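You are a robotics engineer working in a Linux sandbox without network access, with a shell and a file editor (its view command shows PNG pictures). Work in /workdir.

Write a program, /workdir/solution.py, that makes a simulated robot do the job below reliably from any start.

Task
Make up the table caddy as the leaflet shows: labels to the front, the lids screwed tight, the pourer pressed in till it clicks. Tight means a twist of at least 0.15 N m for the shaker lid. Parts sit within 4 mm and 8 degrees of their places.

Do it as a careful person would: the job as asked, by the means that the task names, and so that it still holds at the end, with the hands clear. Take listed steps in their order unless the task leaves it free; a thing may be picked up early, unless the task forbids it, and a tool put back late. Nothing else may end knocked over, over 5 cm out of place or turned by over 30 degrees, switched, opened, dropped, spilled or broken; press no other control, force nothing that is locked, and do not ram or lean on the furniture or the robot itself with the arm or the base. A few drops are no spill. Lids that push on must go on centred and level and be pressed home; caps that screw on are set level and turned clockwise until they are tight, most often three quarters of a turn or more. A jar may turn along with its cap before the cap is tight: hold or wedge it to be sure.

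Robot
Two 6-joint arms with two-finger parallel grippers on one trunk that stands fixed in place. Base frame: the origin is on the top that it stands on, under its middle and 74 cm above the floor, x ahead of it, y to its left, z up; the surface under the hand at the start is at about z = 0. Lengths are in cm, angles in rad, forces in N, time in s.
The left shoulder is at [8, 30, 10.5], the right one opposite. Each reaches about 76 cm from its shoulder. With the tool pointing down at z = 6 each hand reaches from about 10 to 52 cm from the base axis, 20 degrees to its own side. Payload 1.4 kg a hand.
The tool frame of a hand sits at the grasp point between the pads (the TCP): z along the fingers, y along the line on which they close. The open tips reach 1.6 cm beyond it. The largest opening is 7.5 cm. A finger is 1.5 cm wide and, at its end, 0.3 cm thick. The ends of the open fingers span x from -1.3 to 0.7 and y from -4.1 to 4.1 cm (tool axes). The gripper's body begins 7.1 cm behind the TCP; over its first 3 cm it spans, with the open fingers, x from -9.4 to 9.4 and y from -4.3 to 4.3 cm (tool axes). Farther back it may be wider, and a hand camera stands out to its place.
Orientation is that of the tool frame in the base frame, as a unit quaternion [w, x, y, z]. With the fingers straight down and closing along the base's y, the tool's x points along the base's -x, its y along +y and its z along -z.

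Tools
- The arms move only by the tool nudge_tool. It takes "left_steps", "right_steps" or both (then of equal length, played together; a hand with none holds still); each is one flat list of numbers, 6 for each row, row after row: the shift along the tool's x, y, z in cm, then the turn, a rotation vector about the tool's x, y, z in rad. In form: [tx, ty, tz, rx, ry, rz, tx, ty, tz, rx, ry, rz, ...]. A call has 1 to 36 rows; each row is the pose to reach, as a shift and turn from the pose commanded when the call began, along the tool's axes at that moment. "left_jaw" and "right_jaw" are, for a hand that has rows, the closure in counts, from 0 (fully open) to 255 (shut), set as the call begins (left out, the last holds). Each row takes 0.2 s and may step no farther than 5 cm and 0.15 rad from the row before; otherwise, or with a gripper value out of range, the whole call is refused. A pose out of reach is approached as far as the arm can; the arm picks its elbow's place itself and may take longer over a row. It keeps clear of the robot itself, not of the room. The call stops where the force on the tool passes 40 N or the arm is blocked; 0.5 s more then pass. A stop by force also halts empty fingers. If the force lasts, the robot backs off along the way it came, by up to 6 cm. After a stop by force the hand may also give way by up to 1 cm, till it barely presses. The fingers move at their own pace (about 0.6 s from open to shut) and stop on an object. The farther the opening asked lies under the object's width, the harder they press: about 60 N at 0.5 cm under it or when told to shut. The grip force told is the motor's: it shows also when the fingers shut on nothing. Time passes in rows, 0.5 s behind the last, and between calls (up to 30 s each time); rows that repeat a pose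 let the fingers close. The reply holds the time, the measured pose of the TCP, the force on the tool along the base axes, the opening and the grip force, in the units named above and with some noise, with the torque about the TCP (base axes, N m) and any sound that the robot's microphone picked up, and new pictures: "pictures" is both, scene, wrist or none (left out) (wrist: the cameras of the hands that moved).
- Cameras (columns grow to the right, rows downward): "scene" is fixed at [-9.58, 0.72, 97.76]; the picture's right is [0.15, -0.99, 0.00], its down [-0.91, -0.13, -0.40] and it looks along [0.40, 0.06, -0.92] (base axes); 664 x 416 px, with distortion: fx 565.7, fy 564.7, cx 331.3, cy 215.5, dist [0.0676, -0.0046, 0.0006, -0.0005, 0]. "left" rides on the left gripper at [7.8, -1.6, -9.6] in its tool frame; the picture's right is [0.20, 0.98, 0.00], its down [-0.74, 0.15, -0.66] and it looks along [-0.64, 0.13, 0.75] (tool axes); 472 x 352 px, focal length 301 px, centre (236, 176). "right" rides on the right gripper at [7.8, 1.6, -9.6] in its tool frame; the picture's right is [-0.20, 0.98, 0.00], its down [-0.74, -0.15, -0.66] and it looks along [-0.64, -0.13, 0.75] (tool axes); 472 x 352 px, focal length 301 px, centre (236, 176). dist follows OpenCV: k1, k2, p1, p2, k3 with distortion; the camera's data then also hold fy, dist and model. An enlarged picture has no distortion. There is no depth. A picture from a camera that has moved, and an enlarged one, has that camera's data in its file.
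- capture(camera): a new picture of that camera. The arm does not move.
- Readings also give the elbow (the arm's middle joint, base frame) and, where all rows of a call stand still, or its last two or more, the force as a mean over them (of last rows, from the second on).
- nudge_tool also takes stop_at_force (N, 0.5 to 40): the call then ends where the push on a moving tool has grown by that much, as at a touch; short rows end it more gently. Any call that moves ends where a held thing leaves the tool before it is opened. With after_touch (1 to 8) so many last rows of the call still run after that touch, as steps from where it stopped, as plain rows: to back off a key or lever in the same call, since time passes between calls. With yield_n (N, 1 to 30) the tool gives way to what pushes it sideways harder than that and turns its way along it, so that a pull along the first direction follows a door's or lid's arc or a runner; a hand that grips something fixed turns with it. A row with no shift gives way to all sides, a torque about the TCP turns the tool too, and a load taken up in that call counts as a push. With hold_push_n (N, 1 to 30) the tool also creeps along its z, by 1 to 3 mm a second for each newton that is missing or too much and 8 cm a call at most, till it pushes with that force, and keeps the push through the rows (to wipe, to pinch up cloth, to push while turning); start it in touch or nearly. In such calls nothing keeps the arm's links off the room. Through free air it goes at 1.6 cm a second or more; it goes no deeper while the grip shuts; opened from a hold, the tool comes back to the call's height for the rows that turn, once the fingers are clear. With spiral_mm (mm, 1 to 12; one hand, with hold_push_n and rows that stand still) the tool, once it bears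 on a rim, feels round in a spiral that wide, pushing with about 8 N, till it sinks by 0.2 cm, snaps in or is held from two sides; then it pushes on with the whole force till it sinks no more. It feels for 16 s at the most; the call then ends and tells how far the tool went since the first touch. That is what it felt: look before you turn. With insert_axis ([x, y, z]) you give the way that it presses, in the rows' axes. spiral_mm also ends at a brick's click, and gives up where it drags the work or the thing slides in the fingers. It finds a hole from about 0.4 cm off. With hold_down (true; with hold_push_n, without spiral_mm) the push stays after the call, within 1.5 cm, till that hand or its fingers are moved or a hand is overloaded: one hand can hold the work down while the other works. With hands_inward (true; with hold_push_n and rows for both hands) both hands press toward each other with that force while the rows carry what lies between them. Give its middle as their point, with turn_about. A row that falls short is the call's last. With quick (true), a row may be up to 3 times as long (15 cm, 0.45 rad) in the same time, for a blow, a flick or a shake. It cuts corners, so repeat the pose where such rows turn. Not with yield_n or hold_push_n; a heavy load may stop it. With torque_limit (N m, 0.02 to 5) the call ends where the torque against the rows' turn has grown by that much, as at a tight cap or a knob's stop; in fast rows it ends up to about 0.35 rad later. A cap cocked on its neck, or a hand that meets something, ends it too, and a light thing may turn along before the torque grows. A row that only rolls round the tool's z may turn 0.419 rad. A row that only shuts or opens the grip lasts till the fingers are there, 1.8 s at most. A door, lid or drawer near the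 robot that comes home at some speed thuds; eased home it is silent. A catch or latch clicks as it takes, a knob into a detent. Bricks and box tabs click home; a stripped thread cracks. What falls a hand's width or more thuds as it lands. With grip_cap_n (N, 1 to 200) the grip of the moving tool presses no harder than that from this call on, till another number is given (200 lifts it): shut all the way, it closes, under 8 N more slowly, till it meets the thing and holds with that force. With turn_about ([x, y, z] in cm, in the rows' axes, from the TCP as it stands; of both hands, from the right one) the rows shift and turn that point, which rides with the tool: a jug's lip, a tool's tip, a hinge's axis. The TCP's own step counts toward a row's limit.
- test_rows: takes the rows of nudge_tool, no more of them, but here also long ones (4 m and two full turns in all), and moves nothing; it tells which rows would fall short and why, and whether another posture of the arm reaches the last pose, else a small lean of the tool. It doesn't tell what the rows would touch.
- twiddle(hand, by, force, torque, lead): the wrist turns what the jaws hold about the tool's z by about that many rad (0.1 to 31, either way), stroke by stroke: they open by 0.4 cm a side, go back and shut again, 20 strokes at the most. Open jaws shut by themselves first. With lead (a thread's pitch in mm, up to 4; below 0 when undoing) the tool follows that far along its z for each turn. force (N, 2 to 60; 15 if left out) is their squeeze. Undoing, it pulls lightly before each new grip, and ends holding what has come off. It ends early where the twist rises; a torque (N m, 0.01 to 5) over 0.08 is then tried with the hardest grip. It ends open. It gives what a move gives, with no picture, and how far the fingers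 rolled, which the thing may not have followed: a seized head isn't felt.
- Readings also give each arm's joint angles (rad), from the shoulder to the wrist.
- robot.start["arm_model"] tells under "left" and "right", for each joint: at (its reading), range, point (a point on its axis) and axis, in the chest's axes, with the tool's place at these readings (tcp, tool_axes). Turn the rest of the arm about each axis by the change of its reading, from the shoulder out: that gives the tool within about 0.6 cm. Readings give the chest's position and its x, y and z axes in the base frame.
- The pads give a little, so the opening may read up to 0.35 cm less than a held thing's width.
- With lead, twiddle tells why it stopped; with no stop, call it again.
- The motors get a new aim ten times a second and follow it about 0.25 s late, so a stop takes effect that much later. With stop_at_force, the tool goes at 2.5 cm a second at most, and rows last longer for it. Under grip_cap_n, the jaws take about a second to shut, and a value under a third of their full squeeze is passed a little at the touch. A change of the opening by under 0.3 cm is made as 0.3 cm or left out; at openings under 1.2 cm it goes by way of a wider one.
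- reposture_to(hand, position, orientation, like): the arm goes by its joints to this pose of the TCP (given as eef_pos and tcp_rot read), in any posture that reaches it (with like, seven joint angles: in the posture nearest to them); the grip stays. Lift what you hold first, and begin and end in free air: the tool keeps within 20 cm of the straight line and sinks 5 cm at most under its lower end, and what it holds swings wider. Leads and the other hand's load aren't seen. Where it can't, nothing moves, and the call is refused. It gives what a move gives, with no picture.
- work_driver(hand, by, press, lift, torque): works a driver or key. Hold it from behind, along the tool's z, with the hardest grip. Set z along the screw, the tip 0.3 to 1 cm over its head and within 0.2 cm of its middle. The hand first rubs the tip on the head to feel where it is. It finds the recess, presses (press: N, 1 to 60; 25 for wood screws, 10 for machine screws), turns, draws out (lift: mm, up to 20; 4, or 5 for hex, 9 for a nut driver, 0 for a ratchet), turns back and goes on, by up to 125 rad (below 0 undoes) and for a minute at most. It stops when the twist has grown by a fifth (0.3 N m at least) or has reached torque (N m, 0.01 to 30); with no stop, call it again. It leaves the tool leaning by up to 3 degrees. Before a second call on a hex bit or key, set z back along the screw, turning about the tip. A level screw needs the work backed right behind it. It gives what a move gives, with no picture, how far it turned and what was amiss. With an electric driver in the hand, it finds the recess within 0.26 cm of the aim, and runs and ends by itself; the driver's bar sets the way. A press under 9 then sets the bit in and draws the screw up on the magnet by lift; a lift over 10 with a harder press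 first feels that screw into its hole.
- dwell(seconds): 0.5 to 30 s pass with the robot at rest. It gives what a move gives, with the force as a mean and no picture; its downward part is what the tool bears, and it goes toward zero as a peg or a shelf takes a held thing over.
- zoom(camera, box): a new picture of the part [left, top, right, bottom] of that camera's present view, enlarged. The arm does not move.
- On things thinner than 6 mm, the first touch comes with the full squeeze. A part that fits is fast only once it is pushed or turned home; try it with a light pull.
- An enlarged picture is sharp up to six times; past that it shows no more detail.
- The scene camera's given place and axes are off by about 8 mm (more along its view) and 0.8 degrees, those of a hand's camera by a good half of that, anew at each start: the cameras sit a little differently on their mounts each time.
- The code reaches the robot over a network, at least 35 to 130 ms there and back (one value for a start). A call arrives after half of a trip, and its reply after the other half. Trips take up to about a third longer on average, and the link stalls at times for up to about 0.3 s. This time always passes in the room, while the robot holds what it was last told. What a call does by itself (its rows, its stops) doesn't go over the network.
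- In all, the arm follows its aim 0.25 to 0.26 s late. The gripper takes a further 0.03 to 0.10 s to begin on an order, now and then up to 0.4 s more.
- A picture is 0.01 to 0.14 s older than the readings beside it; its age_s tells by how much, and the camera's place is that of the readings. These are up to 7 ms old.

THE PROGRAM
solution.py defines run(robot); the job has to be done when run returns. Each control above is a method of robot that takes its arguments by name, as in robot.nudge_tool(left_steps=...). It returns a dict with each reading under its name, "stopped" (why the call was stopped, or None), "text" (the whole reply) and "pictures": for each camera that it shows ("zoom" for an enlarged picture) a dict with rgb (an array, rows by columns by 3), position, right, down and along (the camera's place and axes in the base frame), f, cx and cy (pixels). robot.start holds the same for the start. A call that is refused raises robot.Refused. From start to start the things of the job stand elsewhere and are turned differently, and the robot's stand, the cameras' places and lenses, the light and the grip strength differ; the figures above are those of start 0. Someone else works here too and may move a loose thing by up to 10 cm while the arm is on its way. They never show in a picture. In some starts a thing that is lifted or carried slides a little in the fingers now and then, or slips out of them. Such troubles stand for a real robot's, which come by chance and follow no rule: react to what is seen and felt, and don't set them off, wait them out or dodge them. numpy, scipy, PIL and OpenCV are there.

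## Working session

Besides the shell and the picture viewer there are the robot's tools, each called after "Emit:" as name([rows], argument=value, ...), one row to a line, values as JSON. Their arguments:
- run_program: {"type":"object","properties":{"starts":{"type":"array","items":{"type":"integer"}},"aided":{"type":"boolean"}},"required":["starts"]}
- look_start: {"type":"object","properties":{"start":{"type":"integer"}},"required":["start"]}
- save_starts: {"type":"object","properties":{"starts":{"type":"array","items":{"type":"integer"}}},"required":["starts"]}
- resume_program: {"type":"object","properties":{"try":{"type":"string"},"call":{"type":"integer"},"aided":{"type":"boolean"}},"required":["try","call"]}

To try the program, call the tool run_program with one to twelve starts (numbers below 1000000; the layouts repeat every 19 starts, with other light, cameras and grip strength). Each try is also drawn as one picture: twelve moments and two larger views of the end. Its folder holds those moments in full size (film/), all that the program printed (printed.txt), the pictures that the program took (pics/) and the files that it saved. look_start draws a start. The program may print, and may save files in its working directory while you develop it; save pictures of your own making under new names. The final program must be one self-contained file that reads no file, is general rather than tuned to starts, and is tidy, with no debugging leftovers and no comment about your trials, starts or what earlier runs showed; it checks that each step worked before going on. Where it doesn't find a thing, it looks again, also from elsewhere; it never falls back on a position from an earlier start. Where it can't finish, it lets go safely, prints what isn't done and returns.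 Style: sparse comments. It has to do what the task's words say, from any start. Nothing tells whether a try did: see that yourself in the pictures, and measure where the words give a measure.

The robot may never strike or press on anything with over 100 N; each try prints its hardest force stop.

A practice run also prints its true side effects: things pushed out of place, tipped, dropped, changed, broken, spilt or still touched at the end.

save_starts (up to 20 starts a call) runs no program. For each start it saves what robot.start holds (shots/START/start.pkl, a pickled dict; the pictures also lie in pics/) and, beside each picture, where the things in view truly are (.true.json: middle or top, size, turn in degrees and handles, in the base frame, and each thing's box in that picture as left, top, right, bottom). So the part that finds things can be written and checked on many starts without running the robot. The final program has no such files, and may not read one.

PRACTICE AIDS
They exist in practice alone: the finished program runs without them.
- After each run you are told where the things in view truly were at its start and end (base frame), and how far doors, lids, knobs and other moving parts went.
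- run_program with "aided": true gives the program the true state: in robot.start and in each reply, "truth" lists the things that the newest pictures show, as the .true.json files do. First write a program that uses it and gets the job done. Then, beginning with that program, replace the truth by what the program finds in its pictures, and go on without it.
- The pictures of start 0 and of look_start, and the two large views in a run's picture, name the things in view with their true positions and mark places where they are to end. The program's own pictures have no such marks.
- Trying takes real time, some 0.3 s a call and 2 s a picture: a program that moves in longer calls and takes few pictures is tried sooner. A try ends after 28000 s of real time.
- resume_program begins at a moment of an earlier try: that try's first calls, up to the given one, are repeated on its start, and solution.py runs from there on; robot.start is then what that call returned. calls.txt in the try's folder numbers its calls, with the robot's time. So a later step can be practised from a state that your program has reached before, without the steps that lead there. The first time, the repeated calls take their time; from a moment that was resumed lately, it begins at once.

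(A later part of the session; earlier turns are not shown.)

View /workdir/v/a.png

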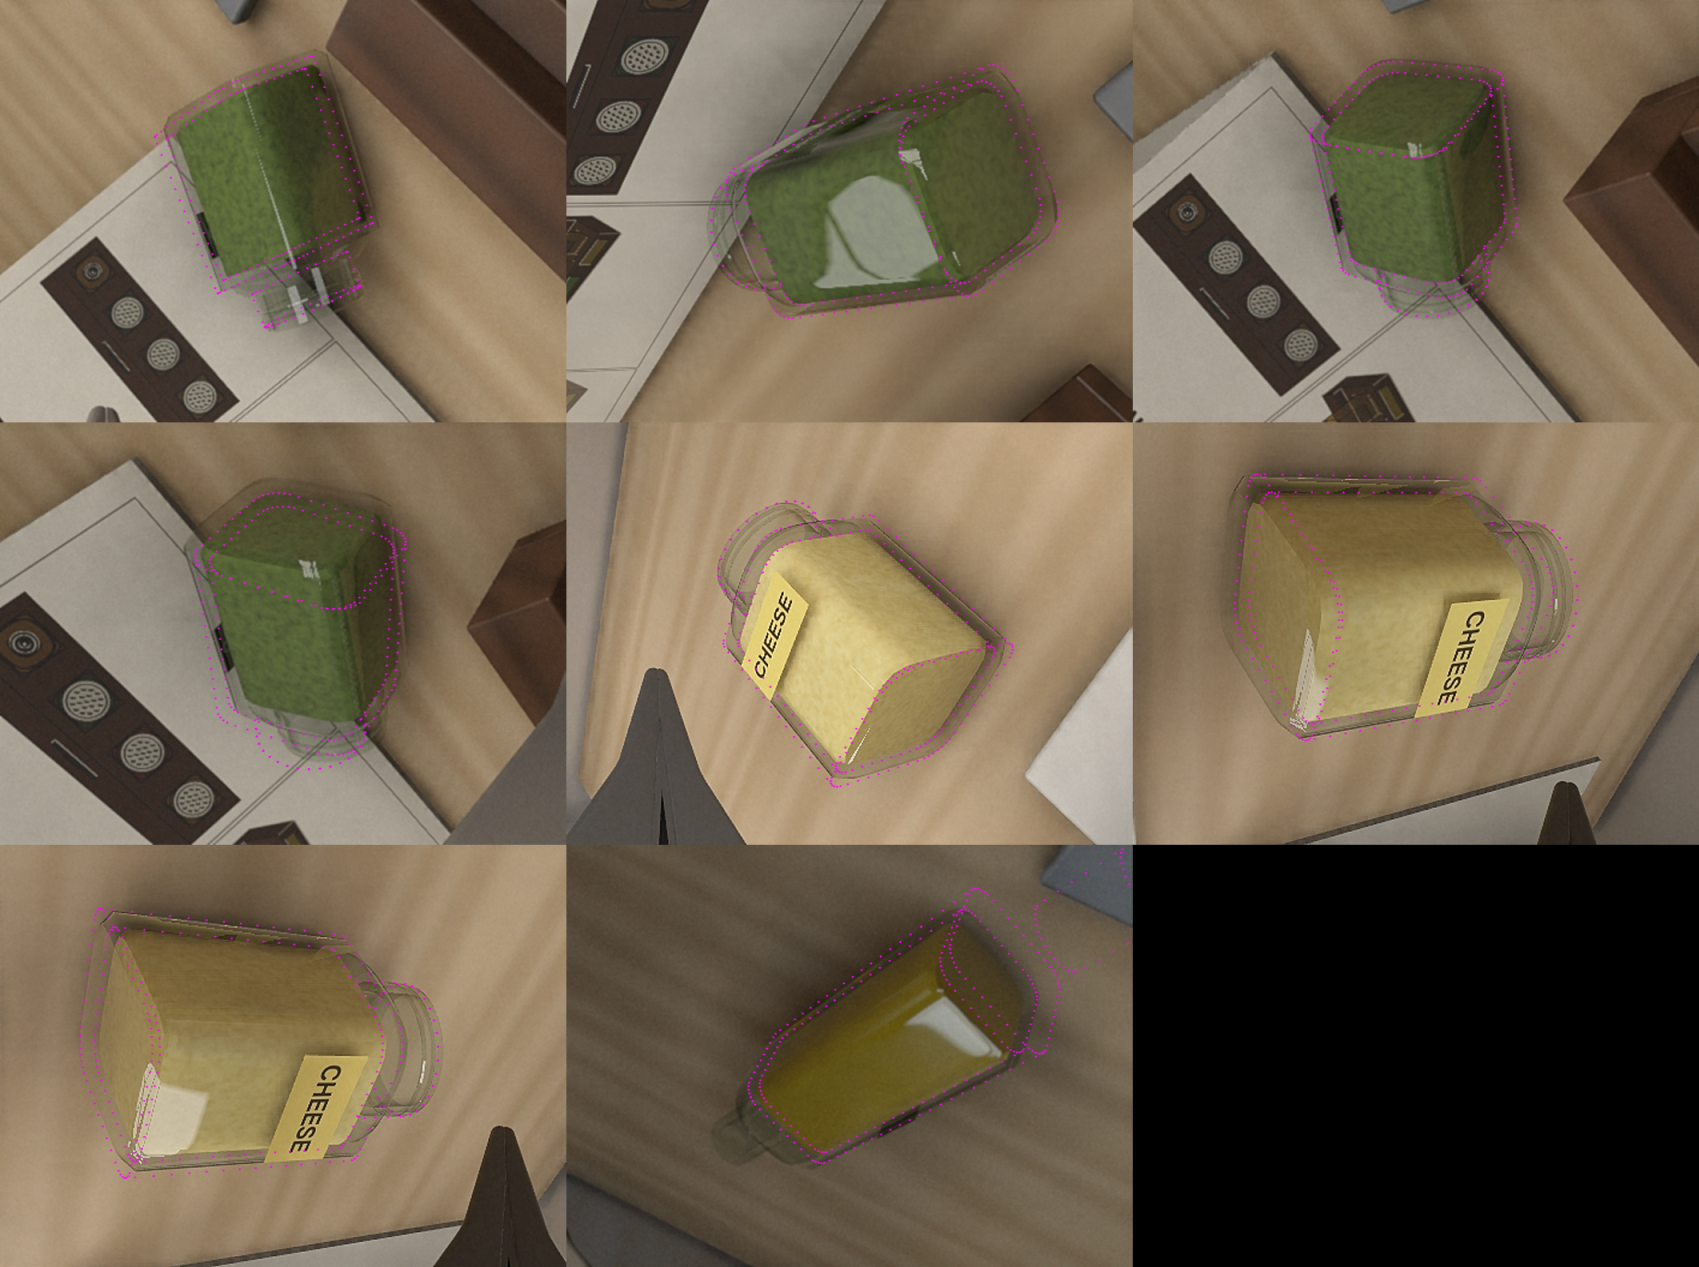

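```bash
cd /workdir && ls src dev runs && wc -l src/*.py
```

```text
dev:
build.py
c1.py
c10.py
c2.py
c3.py
c4.py
c5.py
c6.py
c7.py
c8.py
c9.py
common.py
data.py
exp1_body.py
exp2.py
exp2_body.py
gather.py
harness.py
joints.py
kin.py
kin2.py
lay.py
ls.py
m1.py
m2.py
m3.py
mont.py
moved.py
p1.py
p2.py
p3.py
p4.py
p5.py
p6.py
p7.py
see.py
show.py
t1.py
t2.py
t3.py
t4.py
t5.py
t6.py
t7.py
trk.py
x1.py
x2.py
x3.py
xlib.py

runs:
002_start1
003_start14
004_start0
004_start4
005_start14
006_start13
006_start18
007_start0
007_start1
007_start10
007_start11
007_start12
007_start15
007_start17
007_start3
007_start5
007_start6
007_start7
007_start9
008_start4
009_start4
010_start4
011_start11
011_start18
012_start12
012_start13
012_start15
012_start7

src:
a_geom.py
b_vision.py
c_shapes.py
d_room.py
e_arm.py
f_calib.py
g_sight.py
h_bench.py
  156 src/a_geom.py
  275 src/b_vision.py
  172 src/c_shapes.py
   97 src/d_room.py
  289 src/e_arm.py
   66 src/f_calib.py
  175 src/g_sight.py
  188 src/h_bench.py
 1418 total
```

```bash
cd /workdir && cat src/a_geom.py src/b_vision.py
```

```text
"""Makes up the table caddy with two arms, guided by their hand cameras. Lengths in cm, angles in rad."""
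import itertools
from dataclasses import dataclass, field

import cv2
import numpy as np
from scipy.spatial.transform import Rotation

UP = np.array([0.0, 0.0, 1.0])
norm = np.linalg.norm


class Trouble(Exception):
    """A step did not work; it may be tried afresh."""


# ---------------------------------------------------------------- poses

def pose(R=None, p=(0.0, 0.0, 0.0)):
    R, p = np.eye(3) if R is None else np.asarray(R), np.asarray(p, float)
    T = np.zeros(np.broadcast_shapes(R.shape[:-2], p.shape[:-1]) + (4, 4))
    T[..., :3, :3], T[..., :3, 3], T[..., 3, 3] = R, p, 1.0
    return T


def shift(p):
    return pose(None, p)


def inv(T):
    Rt = np.swapaxes(T[..., :3, :3], -1, -2)
    return pose(Rt, -(Rt @ T[..., :3, 3:])[..., 0])


def rot(axis, angle):
    angle = np.asarray(angle, float)
    R = np.zeros(angle.shape + (3, 3))
    j, k = (axis + 1) % 3, (axis + 2) % 3
    R[..., axis, axis] = 1.0
    R[..., j, j] = R[..., k, k] = np.cos(angle)
    R[..., k, j], R[..., j, k] = np.sin(angle), -np.sin(angle)
    return R


def spin(axis, angle):
    return pose(rot(axis, angle))


def twist(x):
    """Pose from a shift and a rotation vector."""
    x = np.asarray(x, float)
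    R = Rotation.from_rotvec(x[..., 3:].reshape(-1, 3)).as_matrix()
    return pose(R.reshape(x.shape[:-1] + (3, 3)), x[..., :3])


def untwist(T):
    w = Rotation.from_matrix(T[..., :3, :3].reshape(-1, 3, 3)).as_rotvec()
    return np.concatenate([T[..., :3, 3], w.reshape(T.shape[:-2] + (3,))], -1)


def apply(T, P):
    """Points P (n, 3) or (3,) carried by one pose or by a stack of poses."""
    P = np.asarray(P, float)
    if P.ndim == 1:
        return T[..., :3, :3] @ P + T[..., :3, 3]
    return P @ np.swapaxes(T[..., :3, :3], -1, -2) + T[..., None, :3, 3]


def unit(v):
    return v / (norm(v, axis=-1, keepdims=True) + 1e-12)


def apart(A, B):
    """Distance and angle between two poses."""
    x = untwist(inv(A) @ B)
    return norm(x[..., :3], axis=-1), norm(x[..., 3:], axis=-1)


def between(A, B, fractions):
    return A @ twist(np.outer(fractions, untwist(inv(A) @ B)))


def grid(*axes):
    return np.array(list(itertools.product(*axes)), float)


def wrap(angle, period=2 * np.pi):
    return (angle + period / 2) % period - period / 2


# ---------------------------------------------------------------- kinematics

SIDES = {"left": 1.0, "right": -1.0}
AXES = (2, 1, 1, 1, 0, 2)
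LINKS = np.array([[0, 0, 0], [2, 0, 10.5], [0, 0, 26.4], [24.5, 0, 6], [0, 0, -7.4], [0, 0, 0]], float)
FLANGE = pose(np.diag([-1.0, 1.0, -1.0]), (-4.4, 0.0, -16.63))
LOWER = np.array([-2.2, -1.45, -1.15, -3.05, -1.45, -2.03])
UPPER = np.array([2.2, 2.0, 1.42, -0.05, 1.45, 2.03])


def forward(q):
    """Tool pose, joint points and joint axes in the frame of the arm's foot."""
    R = np.broadcast_to(np.eye(3), q.shape[:-1] + (3, 3))
    p, points, axes = np.zeros(q.shape[:-1] + (3,)), [], []
    for i in range(6):
        p = p + R @ LINKS[i]
        points.append(p)
        axes.append(R[..., AXES[i]])
        R = R @ rot(AXES[i], q[..., i])
    return pose(R, p) @ FLANGE, np.stack(points, -2), np.stack(axes, -2)


def backward(T):
    """Elbow-up joint angles for a tool pose; NaN where it is out of reach."""
    W = T @ inv(FLANGE)
    p = W[..., :3, 3]
    turn = np.arctan2(p[..., 1], p[..., 0])
    N = rot(2, -turn) @ W[..., :3, :3]
    pitch = np.arctan2(N[..., 0, 2], N[..., 2, 2])
    r = np.hypot(p[..., 0], p[..., 1]) - LINKS[4, 2] * np.sin(pitch) - LINKS[1, 0]
    z = p[..., 2] - LINKS[4, 2] * np.cos(pitch) - LINKS[1, 2]
    upper, fore = norm(LINKS[2]), norm(LINKS[3])
    with np.errstate(invalid="ignore"):
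        bend = np.arccos((r * r + z * z - upper ** 2 - fore ** 2) / (2 * upper * fore))
    shoulder = np.arctan2(r, z) - np.arctan2(fore * np.sin(bend), upper + fore * np.cos(bend))
    elbow = bend - np.arctan2(LINKS[3, 0], LINKS[3, 2])
    return np.stack([turn, shoulder, elbow, pitch - shoulder - elbow,
                     -np.arcsin(np.clip(N[..., 1, 2], -1, 1)), np.arctan2(N[..., 1, 0], N[..., 1, 1])], -1)


def gravity_torques(q):
    T, p, axes = forward(q)
    centres = np.stack([p[..., 1, :], (p[..., 1, :] + p[..., 2, :]) / 2, (p[..., 2, :] + p[..., 3, :]) / 2,
                        p[..., 4, :], p[..., 5, :], apply(T, (-4.0, 0.0, -10.0))], -2)
    weight = 0.0981 * np.array([0.2, 1.47, 1.0, 0.47, 0.4, 0.9])[:, None]
    beyond = np.cumsum((weight * centres)[..., ::-1, :], -2)[..., ::-1, :] - np.cumsum(weight[::-1], 0)[::-1] * p
    return (np.cross(beyond, -UP) * axes).sum(-1)


def room_to_limits(q):
    return np.nan_to_num(np.minimum(q - LOWER, UPPER - q).min(-1), nan=-1.0)


def hand_spheres(side, opening):
    """Spheres (x, y, z, radius) that fill the fingers, the gripper's body and the camera, in the tool frame."""
    profile = [(1.45, -0.8, 0.3), (0.7, -1.5, 0.4), (0.0, -2.1, 0.5), (-1.0, -3.0, 0.7), (-2.0, -4.0, 1.0),
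               (-3.0, -5.1, 1.35), (-4.0, -6.3, 1.7), (-5.0, -8.0, 2.15), (-6.3, -10.3, 2.7)]
    out = []
    for z, back, thick in profile:
        r = thick / 2
        for x in np.linspace(back + r, 0.75 - r, int((0.75 - back) / (0.9 + r)) + 2):
            out += [(x, s * (opening / 2 + r), z, r) for s in (-1, 1)]
    out += [(x, y, -7.9, 1.35) for x in (-8.9, -6.7, -4.4, -2.3, -0.5) for y in (-3.4, -1.1, 1.1, 3.4)]
    out += [(-4.4, 0, -11, 3.3), (-4.4, 0, -14, 3.3), (-8.4, 0, -10.3, 1.8), (8.5, -1.7 * side, -10.5, 2.2)]
    out += [(x, -0.17 * (x + 1.5) * side, -11.8 + 0.1 * x, 0.9) for x in (0.0, 1.7, 3.4, 5.1)]
    return np.array(out)
from a_geom import *  # BUILD
from scipy.spatial import ConvexHull


# ---------------------------------------------------------------- shapes

def loft(rings, n=32):
    """Corners of a body with rounded-square sections, each given as (height, half width[, corner radius])."""
    a = (np.arange(n) + 0.5) * 2 * np.pi / n
    way = np.c_[np.cos(a), np.sin(a)]
    out = []
    for z, half, *corner in rings:
        r = corner[0] if corner else half
        out.append(np.c_[np.sign(way) * (half - r) + way * r, np.full(n, z)])
    return np.concatenate(out)


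def block(lo, hi):
    return grid(*zip(lo, hi))


def faces_of(corners):
    return np.unique(ConvexHull(corners).equations.round(5), axis=0)


def hidden(P, eye, faces, slack=0.03):
    """Whether a convex body lies between the points and the eye."""
    depth = P @ faces[:, :3].T + faces[:, 3] + slack
    rate = (eye - P) @ faces[:, :3].T
    t = -depth / np.where(np.abs(rate) < 1e-9, 1e-9, rate)
    enter = np.where(rate <= -1e-9, t, 0.0).max(1)
    leave = np.where(rate > -1e-9, t, 1.0).min(1)
    return np.maximum(enter, 0) < np.minimum(leave, 1)


class Shape:
    """The edges that a thing shows in a picture, as sample points, and the convex bodies that hide them."""

    def __init__(self, step):
        self.step, self.bodies = step, []
        self.P, self.D, self.N = np.zeros((0, 3)), np.zeros((0, 3)), np.zeros((0, 2, 3))
        self.crease, self.weight = np.zeros(0, bool), np.zeros(0)

    def edge(self, a, b, normals, crease, weight):
        a, b = np.asarray(a, float), np.asarray(b, float)
        n = max(1, round(norm(b - a) / self.step))
        self.P = np.r_[self.P, a + np.outer((np.arange(n) + 0.5) / n, b - a)]
        self.D = np.r_[self.D, np.tile(unit(b - a), (n, 1))]
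        self.N = np.r_[self.N, np.tile(normals, (n, 1, 1))]
        self.crease = np.r_[self.crease, [crease] * n]
        self.weight = np.r_[self.weight, [weight * min(1.0, norm(b - a) / self.step)] * n]

    def line(self, points, closed=True, facing=(0, 0, 0), weight=1.0):
        points = list(points)
        for a, b in zip(points, points[1:] + points[:closed]):
            self.edge(a, b, np.array([facing, facing], float), True, weight)
        return self

    def body(self, corners, opaque=True, weight=1.0, crease=0.5):
        hull = ConvexHull(corners)
        for i, others in enumerate(hull.neighbors):
            for k, j in enumerate(others):
                normals = hull.equations[[i, j], :3]
                bend = np.arccos(min(1.0, normals[0] @ normals[1]))
                if i < j and bend > 0.01:
                    self.edge(*corners[np.delete(hull.simplices[i], k)], normals, bend > crease, weight)
        return self.screen(corners) if opaque else self

    def screen(self, corners):
        self.bodies.append(faces_of(corners))
        return self

    def facing(self, eye):
        front = ((eye[..., None, :] - self.P)[..., None, :] * self.N).sum(-1) >= 0
        return np.where(self.crease, front.any(-1), front[..., 0] != front[..., 1])

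    def seen(self, eye):
        index = np.flatnonzero(self.facing(eye))
        for faces in self.bodies:
            index = index[~hidden(self.P[index], eye, faces)]
        return index


# ---------------------------------------------------------------- pictures

class Shot:
    """A picture, the pose of its camera, and what is known to stand in its way."""

    def __init__(self, picture, T):
        self.rgb, self.T = np.asarray(picture["rgb"]), T
        self.f, self.c = float(picture["f"]), np.array([picture["cx"], picture["cy"]]) - 0.5
        self.size = np.array(self.rgb.shape[1::-1])
        self.smooth = cv2.GaussianBlur(self.rgb.astype(np.float32), (0, 0), 0.7)
        self.covered = np.zeros(self.rgb.shape[:2], np.uint8)
        self.screens, self.cache = [], {}

    @property
    def eye(self):
        return self.T[:3, 3]

    def pixels(self, Q):
        return Q[..., :2] / np.maximum(Q[..., 2:], 0.5) * self.f + self.c

    def project(self, P):
        return self.pixels(apply(inv(self.T), P))

    def rays(self, uv):
        return unit(np.c_[(uv - self.c) / self.f, np.ones(len(uv))] @ self.T[:3, :3].T)

    def at(self, image, uv):
        i = np.clip(np.rint(uv), 0, self.size - 1).astype(int)
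        return image[i[..., 1], i[..., 0]]

    def sample(self, image, uv):
        uv = uv.astype(np.float32)
        return cv2.remap(image, uv[..., 0], uv[..., 1], cv2.INTER_LINEAR, borderMode=cv2.BORDER_REPLICATE)

    def open_at(self, uv):
        return ((uv > 2) & (uv < self.size - 3)).all(-1) & (self.at(self.covered, uv) == 0)

    def cover(self, corners, grow):
        """Marks the outline of a convex body, given in the camera's frame, as hidden."""
        corners = corners[corners[:, 2] > 0.5]
        hull = cv2.convexHull(np.clip(self.pixels(corners), -9000, 9000).astype(np.int32))
        cv2.fillConvexPoly(self.covered, hull, 1)
        cv2.polylines(self.covered, [hull], True, 1, max(1, int(2 * grow * self.f)))

    def clear(self, P, but=None):
        free = np.ones(len(P), bool)
        for owner, T, faces in self.screens:
            if owner is not but:
                free &= ~hidden(apply(inv(T), P), apply(inv(T), self.eye), faces, 0.0)
        return free

    def edge_maps(self, blur):
        """For twelve directions, how clearly an edge runs across them near each pixel."""
        if "edges" not in self.cache:
            image = np.log(self.smooth + 20)
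            gx, gy = cv2.Sobel(image, -1, 1, 0) / 8, cv2.Sobel(image, -1, 0, 1) / 8
            xx, xy, yy = (gx * gx).sum(2), (gx * gy).sum(2), (gy * gy).sum(2)
            maps = []
            for c, s in zip(np.cos(np.arange(12) * np.pi / 12).tolist(), np.sin(np.arange(12) * np.pi / 12).tolist()):
                energy = np.maximum(c * c * xx + 2 * c * s * xy + s * s * yy, 0)
                maps.append(np.sqrt(energy) / (np.sqrt(energy) + 0.04) * (energy / (xx + yy + 1e-9)) ** 3)
            self.cache["edges"] = maps
        if blur not in self.cache:
            disc = cv2.getStructuringElement(cv2.MORPH_ELLIPSE, (2 * blur + 1,) * 2)
            maps = np.array([cv2.GaussianBlur(cv2.dilate(m, disc), (0, 0), blur) for m in self.cache["edges"]])
            self.cache[blur] = ((maps - 0.8 * maps.mean(0)) * (self.covered == 0)).astype(np.float16)
        return self.cache[blur]

    def edges_across(self, uv, normal, reach):
        """Offsets and strengths of the edges met along each normal."""
        steps = np.arange(-reach - 1, reach + 1.01, 0.5)
        line = uv[:, None] + normal[:, None] * steps[:, None]
        along = (normal[:, ::-1] * (-1, 1))[:, None]
        profile = sum(self.sample(self.smooth, line + k * along) for k in (-2, -1, 0, 1, 2)) / 5
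        slope = norm(profile[:, 2:] - profile[:, :-2], axis=2)
        a, b, c = slope[:, :-2], slope[:, 1:-1], slope[:, 2:]
        peak = (b >= a) & (b > c)
        contrast = peak * b / (profile[:, 2:-2].mean(2) + 20)
        return steps[2:-2] + peak * 0.25 * (a - c) / np.minimum(a - 2 * b + c, -1e-9), contrast / (contrast + 0.04)


def image_normals(Q, D):
    t = unit(D[..., :2] * Q[..., 2:] - Q[..., :2] * D[..., 2:])
    return t[..., ::-1] * (-1, 1)


def edge_scores(shape, poses, shot, blur, most=120):
    """For many poses at once: the summed agreement with the picture's edges, and the amount in view."""
    maps, M = shot.edge_maps(blur), inv(shot.T) @ poses
    eyes = inv(M)[:, :3, 3]
    index = shape.seen(eyes.mean(0)) if eyes.std(0).max() < 6 else np.flatnonzero(shape.crease)
    total = shape.weight[index].sum()
    index = index[::len(index) // most + 1]
    weight = shape.weight[index] * total / max(shape.weight[index].sum(), 1e-9)
    score, amount = [], []
    for part in np.array_split(M, len(M) // 2000 + 1):
        Q = apply(part, shape.P[index])
        uv, n = shot.pixels(Q), image_normals(Q, shape.D[index] @ np.swapaxes(part[:, :3, :3], 1, 2))
        w = shot.open_at(uv) * (Q[..., 2] > 1) * weight
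        i = np.clip(np.rint(uv), 0, shot.size - 1).astype(int)
        way = np.rint(np.arctan2(n[..., 1], n[..., 0]) * 12 / np.pi).astype(int) % 12
        score.append((maps[way, i[..., 1], i[..., 0]] * w).sum(1))
        amount.append(w.sum(1))
    return np.concatenate(score), np.concatenate(amount)


@dataclass
class Fit:
    T: np.ndarray
    score: float = 0.0
    amount: float = 0.0
    info: np.ndarray = field(default_factory=lambda: np.zeros((6, 6)))
    colour: float = 0.0

    @property
    def support(self):
        return self.score / max(self.amount, 1e-9)


def stiffness(*sigmas):
    return np.diag(1.0 / np.square(sigmas))


def fit_edges(shape, T, shots, prior, widths=(4, 3, 2, 1.4, 1, 0.8), play=0.0, anchor=None, owner=None):
    """Draws a shape's pose onto the edges in the shots.

    prior is the information that holds it to the anchor pose. Each shot may be off sideways by about play,
    and in scale to match.
    """
    anchor, play = T if anchor is None else anchor, max(play, 1e-4)
    size = 6 + 3 * len(shots)
    slips, result = np.zeros(size - 6), Fit(T)
    hold = np.zeros((size, size))
    hold[:6, :6] = prior
    hold[6:, 6:] = stiffness(*np.ravel([[play * s.f / norm(s.eye - T[:3, 3])] * 2 + [play / 4] for s in shots]))
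    for width in widths:
        rows = []
        for k, shot in enumerate(shots):
            M = inv(shot.T) @ T
            index = shape.seen(inv(M)[:3, 3])
            Q = apply(M, shape.P[index])
            spread = shot.pixels(Q) - shot.pixels(apply(M, shape.P.mean(0)))
            uv = shot.pixels(Q) + slips[3 * k:3 * k + 2] + slips[3 * k + 2] * spread
            keep = shot.open_at(uv) & (Q[:, 2] > 1) & shot.clear(apply(T, shape.P[index]), owner)
            if keep.sum() < 4:
                continue
            index, Q, uv = index[keep], Q[keep], uv[keep]
            n = image_normals(Q, shape.D[index] @ M[:3, :3].T)
            g = (shot.f / Q[:, 2:] * np.c_[n, -(n * Q[:, :2]).sum(1) / Q[:, 2]]) @ M[:3, :3]
            J = np.zeros((len(n), size))
            J[:, :6] = np.c_[g, np.cross(shape.P[index], g)]
            J[:, 6 + 3 * k:9 + 3 * k] = np.c_[n, (n * spread[keep]).sum(1)]
            rows.append((J, *shot.edges_across(uv, n, int(3 * width) + 1), shape.weight[index]))
        if not rows:
            return Fit(T)
        J, offset, strength, weight = (np.concatenate(part) for part in zip(*rows))
        away, x = np.r_[untwist(inv(anchor) @ T), slips], np.zeros(size)
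        for _ in range(4):
            w = strength * np.exp(-0.5 * ((offset - (J @ x)[:, None]) / width) ** 2)
            best = w.argmax(1)[:, None]
            w, miss = np.take_along_axis(w, best, 1)[:, 0], np.take_along_axis(offset, best, 1)[:, 0]
            H = J.T @ (J * (weight * w * w)[:, None]) / width ** 2
            x = np.linalg.solve(H + hold, J.T @ (weight * w * w * miss) / width ** 2 - hold @ away)
        T, slips = T @ twist(x[:6]), slips + x[6:]
        result = Fit(T, float(weight @ w), float(weight.sum()), H[:6, :6])
    return result


def sweep(shape, T, shot, reach):
    """Poses of the shape, near T, that suit a shot whose camera may point wrongly by up to reach (rad)."""
    centre = apply(inv(shot.T) @ T, shape.P.mean(0))
    aim = twist(np.r_[0, 0, 0, unit(np.cross(UP, centre)) * np.arccos(unit(centre)[2])])
    poses, step = T[None], 5 / shot.f
    for blur, turns, rolls, depths in ((3, np.arange(-reach, reach + step, step), (-0.07, 0, 0.07), (0,)),
                                       (1, np.arange(-3, 4) * 0.4 * step, (-0.03, 0, 0.03), (-1, 0, 1))):
        moves = shot.T @ aim @ twist(grid([0], [0], depths, turns, turns, rolls)) @ inv(shot.T @ aim)
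        picked = []
        for start in poses:
            tried = moves @ start
            picked += list(tried[distinct(tried[:, :3, 3], edge_scores(shape, tried, shot, blur)[0], 1.0,
                                          4 if len(poses) == 1 else 1)])
        poses = np.array(picked)
    return poses


def distinct(points, scores, gap, count):
    """Indices of the best-scoring points that lie at least gap apart."""
    scores, out = np.array(scores, float), []
    while len(out) < count and np.isfinite(scores).any():
        out.append(int(np.nanargmax(scores)))
        scores[norm(points - points[out[-1]], axis=1) < gap] = -np.inf
    return out
```

```bash
cd /workdir && cat src/c_shapes.py src/d_room.py
```

```text
from b_vision import *  # BUILD


# ---------------------------------------------------------------- the things

POCKETS = {"cheese": 11.7, "chilli": 3.9, "oregano": -3.9, "oil": -11.7}
POCKET_X, POCKET_HALF, CADDY_FLOOR, CADDY_TOP = -1.39, 2.47, 0.75, 3.05
SLOT = np.array([3.76, 0.0, 4.55])
BOARD_TOP, POCKET_FLOOR = 0.8, 1.0


@dataclass(eq=False)
class Solid:
    """A box whose upright edges may be rounded."""
    T: np.ndarray
    half: np.ndarray
    corner: float = 0.0

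    def distance(self, P):
        d = np.abs(P) - self.half
        side = d[..., :2] + self.corner
        side = norm(np.maximum(side, 0), axis=-1) + np.minimum(side.max(-1), 0) - self.corner
        return np.hypot(np.maximum(side, 0), np.maximum(d[..., 2], 0)) + np.minimum(np.maximum(side, d[..., 2]), 0)


def slab(lo, hi, corner=0.0, T=np.eye(4)):
    return Solid(T @ shift(np.add(lo, hi) / 2), np.subtract(hi, lo) / 2, corner)


def post(half, z0, z1, corner=None):
    return slab((-half, -half, z0), (half, half, z1), half if corner is None else corner)


@dataclass(eq=False)
class Kind:
    """How a thing looks and what room it takes. Its frame lies in its underside, with the front toward -x."""
    shape: Shape
    solids: list
    height: float = 0.0
    round: bool = False
    sides: int = 2
    rests: list = ()  # the ways in which it may rest: how it is turned, and how high a stand lifts it

    def __post_init__(self):
        self.middle = np.array([0.0, 0.0, self.height / 2])
        self.corners = np.concatenate([apply(s.T, loft([(z, s.half[0], s.corner) for z in (-s.half[2], s.half[2])], 16)
                                             if s.corner else block(-s.half, s.half)) for s in self.solids])
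        self.symmetries = spin(2, np.linspace(0, 2 * np.pi, 360 if self.round else self.sides, endpoint=False))
        self.radius = norm(self.corners - self.middle, axis=1).max()

    def coloured(self, corners, blob):
        """Notes the convex part that has the thing's colour, as points with outward normals as long as their areas."""
        hull, random = ConvexHull(corners), np.random.default_rng(0)
        triangles = corners[hull.simplices]
        areas = np.cumsum(norm(np.cross(triangles[:, 1] - triangles[:, 0], triangles[:, 2] - triangles[:, 0]), axis=1))
        i = np.searchsorted(areas, (np.arange(120) + 0.5) / 120 * areas[-1])
        P = (random.dirichlet((1, 1, 1), 120)[..., None] * triangles[i]).sum(1)
        self.skin, self.heart, self.blob = np.c_[P, hull.equations[i, :3] * hull.area / 120], corners.mean(0), blob
        return self

    def seated(self, T, floors):
        """The like pose in which it rests level on one of the floors, if that is near."""
        up = T[2, :3]
        for R, lift in self.rests:
            flat = np.r_[unit(up[:2]) * norm(R[2, :2]), R[2, 2]] if self.round else R[2]
            for want in flat @ rot(2, np.arange(4) * np.pi / 2):
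                if abs(abs(want[2]) - 0.5) > 0.49 and up @ want > np.cos(0.12):
                    S = T @ shift(self.heart) @ twist(np.r_[0, 0, 0, np.cross(want, up)]) @ shift(-self.heart)
                    drops = apply(S, self.corners)[:, 2].min() - np.array(floors) - lift
                    if np.abs(drops).min() < 0.8:
                        return shift(-UP * drops[np.abs(drops).argmin()]) @ S
        return None


def rests(tilt, headings, rolls, lift=0.0):
    """Resting turns of a thing tipped by tilt toward each heading and rolled about its own axis; degrees."""
    return [(rot(2, h) @ rot(1, np.radians(tilt)) @ rot(2, r), lift) for h, r in np.radians(grid(headings, rolls))]


def rectangle(x, y, z, dx, dy):
    return [(x - dx, y - dy, z), (x + dx, y - dy, z), (x + dx, y + dy, z), (x - dx, y + dy, z)]


def caddy_kind():
    shape, half, ridge = Shape(0.7), POCKET_HALF, SLOT[2]
    section = [(-5, 0), (-4.96, 3.08), (2.39, 3.03), (2.48, ridge), (5.04, ridge - 0.02), (5, 0)]
    for x, z in section:
        shape.line([(x, -15.48, z), (x, 15.48, z)], closed=False)
    for y in (-15.48, 15.48):
        shape.line([(x, y, z) for x, z in section])
    for y in POCKETS.values():
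        for level in (CADDY_TOP, CADDY_FLOOR):
            shape.line([(x, dy, z - 0.03 * (x - POCKET_X)) for x, dy, z in rectangle(POCKET_X, y, level, half, half)])
        shape.line([(-5.02, y + dy, z) for z, dy, _ in rectangle(1.85, 0, 0, 0.83, 2.62)], facing=(-1, 0, 0),
                   weight=0.5)
    shape.line(rectangle(*SLOT, 0.35, 1.1))
    walls = [-15.4] + sorted(y + s * (half + 0.03) for y in POCKETS.values() for s in (-1, 1)) + [15.4]
    for a, b in zip(walls[::2], walls[1::2]):
        shape.screen(block((-4.9, a, 0), (4.9, b, 2.95)))
    for x0, x1, top in ((-4.9, 4.9, 0.65), (-4.9, POCKET_X - half, 3.05), (POCKET_X + half, 4.9, 2.95), (2.5, 5, 4.5)):
        shape.screen(block((x0, -15.4, 0), (x1, 15.4, top)))
    return Kind(shape, [slab((-5, -15.5, 0), (5, 15.5, CADDY_TOP)), slab((2.4, -15.5, 0), (5, 15.5, ridge))], ridge)


def jar_kind(level, shoulder, neck, foot, lip, height, label):
    shape = Shape(0.4).body(loft([(0.25, 2.05, 0.82), (level, 2.05, 0.82)]))
    shape.body(loft([(0.0, 2.3, 0.82), (shoulder, 2.3, 0.82)]), opaque=False, weight=0.5)
    shape.body(loft([(foot, neck), (lip, neck)]), opaque=False, weight=0.5, crease=np.pi)
    shape.line(loft([(lip, neck)]), weight=0.4)
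    kind = Kind(shape, [post(2.3, 0, shoulder, 0.8), post(2.2, shoulder, foot), post(neck + 0.1, foot, height)], height,
                sides=4)
    kind.rests = (rests(0, [0], range(0, 90, 15)) + rests(18, range(0, 360, 45), range(0, 88, 22))
                  + rests(90, range(0, 360, 15), [0, 45]))
    kind.level, kind.label = level, label
    return kind.coloured(loft([(0.25, 2.05, 0.82), (level, 2.05, 0.82)]), 2.0)


def pourer_kind():
    shape = Shape(0.2).body(loft([(1.2, 1.25), (2.41, 1.25), (2.72, 0.9)]))
    shape.body(loft([(2.72, 0.42), (6.24, 0.23)], 16)).body(loft([(0, 0.8), (1.2, 0.9)]), weight=0.5)
    kind = Kind(shape, [post(0.9, 0, 1.2), post(1.25, 1.2, 2.7), post(0.45, 2.7, 6.4)], 6.4, True)
    kind.rests = rests(0, [0], [0], 0.1) + rests(90, range(0, 360, 15), [0])
    return kind.coloured(loft([(0.1, 0.85), (1.2, 1.25), (2.6, 1.2)]), 1.2)


def lid_kind():
    kind = Kind(Shape(0.3).body(loft([(0, 2.2), (1.44, 2.2), (1.8, 1.8)])), [post(2.2, 0, 1.8)], 1.8, True)
    kind.rests = rests(0, [0], [0]) + rests(19, range(0, 360, 30), [0])
    return kind.coloured(loft([(1.78, 1.4), (1.8, 1.4)]), 1.4)


def sign_kind():
    kind = boxes_kind(0.4, (0.24, 0.97, 0, 8.9), (0.24, 2.78, 8.9, 14.15))
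    kind.rests = rests(0, [0], range(-90, 90, 10), 0.5) + rests(90, range(0, 360, 10), [0])
    return kind.coloured(block((-0.24, -2.78, 8.9), (0.24, 2.78, 14.15)), 1.5)


def boxes_kind(step, *boxes):
    shape = Shape(step)
    for x, y, z0, z1 in boxes:
        shape.body(block((-x, -y, z0), (x, y, z1)))
    return Kind(shape, [slab((-x, -y, z0), (x, y, z1)) for x, y, z0, z1 in boxes], boxes[-1][-1])


def leaflet_kind():
    shape, sheet = Shape(1.5), shift((-9.15, 0, 0)) @ spin(1, np.pi / 6)
    shape.line(apply(sheet, [(0, y, z) for z, y, _ in rectangle(15, 0, 0, 14.8, 21)]))
    for z in (13.7, 26.7):
        shape.line(apply(sheet, [(0, -20.2, z), (0, 20.2, z)]), closed=False)
    for y in np.arange(-2, 3) * 10.1:
        shape.line(apply(sheet, [(0, y, 1), (0, y, 26.7)]), closed=False)
    return Kind(shape, [slab((-0.3, -21, 0), (5, 21, 30.3), T=sheet), slab((0, -21, 0), (9.7, 21, 15))], 26.5)


CADDY, LEAFLET, LID, POURER, SIGN = caddy_kind(), leaflet_kind(), lid_kind(), pourer_kind(), sign_kind()
SHAKER = jar_kind(5.41, 5.75, 1.8, 6.3, 7.55, 8.2, 3.8)
CRUET = jar_kind(7.9, 8.45, 1.15, 10.0, 12.25, 12.6, 4.7)
REST = boxes_kind(0.5, (2, 3, 0, 0.3), (1.0, 2.0, 0.3, 3.45))
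BOARD = boxes_kind(1.0, (12.95, 8.97, 0, BOARD_TOP))
CUP = Kind(Shape(0.3).body(loft([(0, 1.24), (1.5, 1.24)])), [post(1.25, 0, 1.5)], 1.5, True)
CUP_ON_BOARD = (-7.5, -4.5, BOARD_TOP)
PRINT = {"cheese": (2.95, 0.55, -1), "chilli": (2.95, 0.72, 1), "oregano": (3.0, 0.46, 1), "oil": (2.05, 0.95, 1)}


def finger_corners(opening):
    """Corners of convex pieces that enclose the fingers and the palm, in the tool frame."""
    profile = [(1.62, -0.8, 0.3), (-1.5, -3.6, 0.8), (-4.0, -6.3, 1.75), (-6.0, -10.2, 2.7), (-7.2, -10.2, 2.7)]
    pieces = [block((-10, -max(opening / 2 + 2.7, 5.2), -9), (0.9, max(opening / 2 + 2.7, 5.2), -6.5))]
    for s, pair in itertools.product((-1, 1), zip(profile, profile[1:])):
        pieces.append(np.array([(x, s * (opening / 2 + y), z) for z, back, thick in pair
                                for x in (back, 0.75) for y in (0, thick)]))
    return pieces
from c_shapes import *  # BUILD


# ---------------------------------------------------------------- the room

@dataclass(eq=False)
class Thing:
    name: str
    kind: Kind
    T: np.ndarray
    faced: bool = False  # whether it is known which side its label is on

    @property
    def middle(self):
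        return apply(self.T, self.kind.middle)

    @property
    def heart(self):
        return apply(self.T, self.kind.heart)

    @property
    def corners(self):
        return apply(self.T, self.kind.corners)

    def move_to(self, T):
        """Takes on a measured pose, keeping track of its sides as long as it has hardly turned."""
        alike = T @ self.kind.symmetries
        turned = apart(self.T, alike)[1]
        self.T, self.faced = alike[turned.argmin()], self.faced and turned.min() < 0.5

    def solids(self):
        return [Solid(self.T @ s.T, s.half, s.corner) for s in self.kind.solids]

    def spheres(self):
        """Small spheres over its surface, in its own frame."""
        out = []
        for s in self.kind.solids:
            r = min(0.5, s.half.min())
            P = grid(*(np.linspace(r - h, h - r, int(1.3 * (h - r) + 1.99)) for h in s.half))
            d = s.distance(P)
            P[:, :2] -= unit(P[:, :2]) * np.maximum(d + r, 0)[:, None]
            out.append(np.c_[apply(s.T, P), np.full(len(P), r)][d > -r - 0.1])
        return np.concatenate(out)


class Room:
    """What is known to stand on the table."""

    def __init__(self):
        self.things, self.unknown = [], []
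        self.fence(74, 52, -58)

    def fence(self, back, left, right):
        """Sets what the arms keep away from: the robot itself and whatever lies beyond the work area."""
        self.area = (11, right + 3, back - 6, left - 3)
        self.fixtures = [slab((-40, -13, 0), (9, 13, 100)), slab((back, -200, 0), (200, 200, 100)),
                         slab((back - 44, left, 0), (200, 200, 100)), slab((-100, -200, 0), (200, right, 100))]
        self.fixtures += [slab((-4, y - 10, 0), (10, y + 10, 1)) for y in (-30, 30)]
        self.fixtures += [slab((-1, y - 7, 0), (13, y + 7, 17), 7) for y in (-30, 30)]

    def __getitem__(self, name):
        return next((thing for thing in self.things if thing.name == name), None)

    def add(self, thing):
        self.things.append(thing)
        return thing

    def solids(self, skip=()):
        return self.fixtures + self.unknown + [s for thing in self.things if thing not in skip for s in thing.solids()]

    def floors(self, p, reach=2.5):
        """Heights of what a thing near a point may stand on."""
        found, table = set(), True
        for thing in self.things:
            if thing.kind in (BOARD, CADDY):
                outside = (np.abs(apply(inv(thing.T), p)[:2]) - thing.kind.solids[0].half[:2]).max()
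                table &= outside > -reach
                if outside < reach / 3:
                    found.add(BOARD_TOP if thing.kind is BOARD else POCKET_FLOOR)
        return sorted(found | {0.0} if table else found)

    def gap(self, points, but=None):
        """Distances from points to the nearest fixture or thing, boards apart."""
        solids = [s for thing in self.things if thing is not but and thing.kind not in (BOARD, CUP) for s in thing.solids()]
        return np.min([s.distance(apply(inv(s.T), points)) for s in self.fixtures + solids], 0)


def clearance(P, radii, solids, most=4.0):
    """For each set of spheres P (sets, spheres, 3), the gap to the table and the solids, up to most."""
    gap = np.minimum((P[..., 2] - radii).min(1), most)
    lo, hi = (P - radii[:, None]).min(1), (P + radii[:, None]).max(1)
    for s in solids:
        span, centre = np.abs(s.T[:3, :3]) @ s.half, s.T[:3, 3]
        near = np.flatnonzero(np.maximum(lo - centre - span, centre - span - hi).max(1) < np.maximum(gap, -0.5))
        if len(near):
            gap[near] = np.minimum(gap[near], (s.distance((P[near] - centre) @ s.T[:3, :3]) - radii).min(1))
    return gap
```

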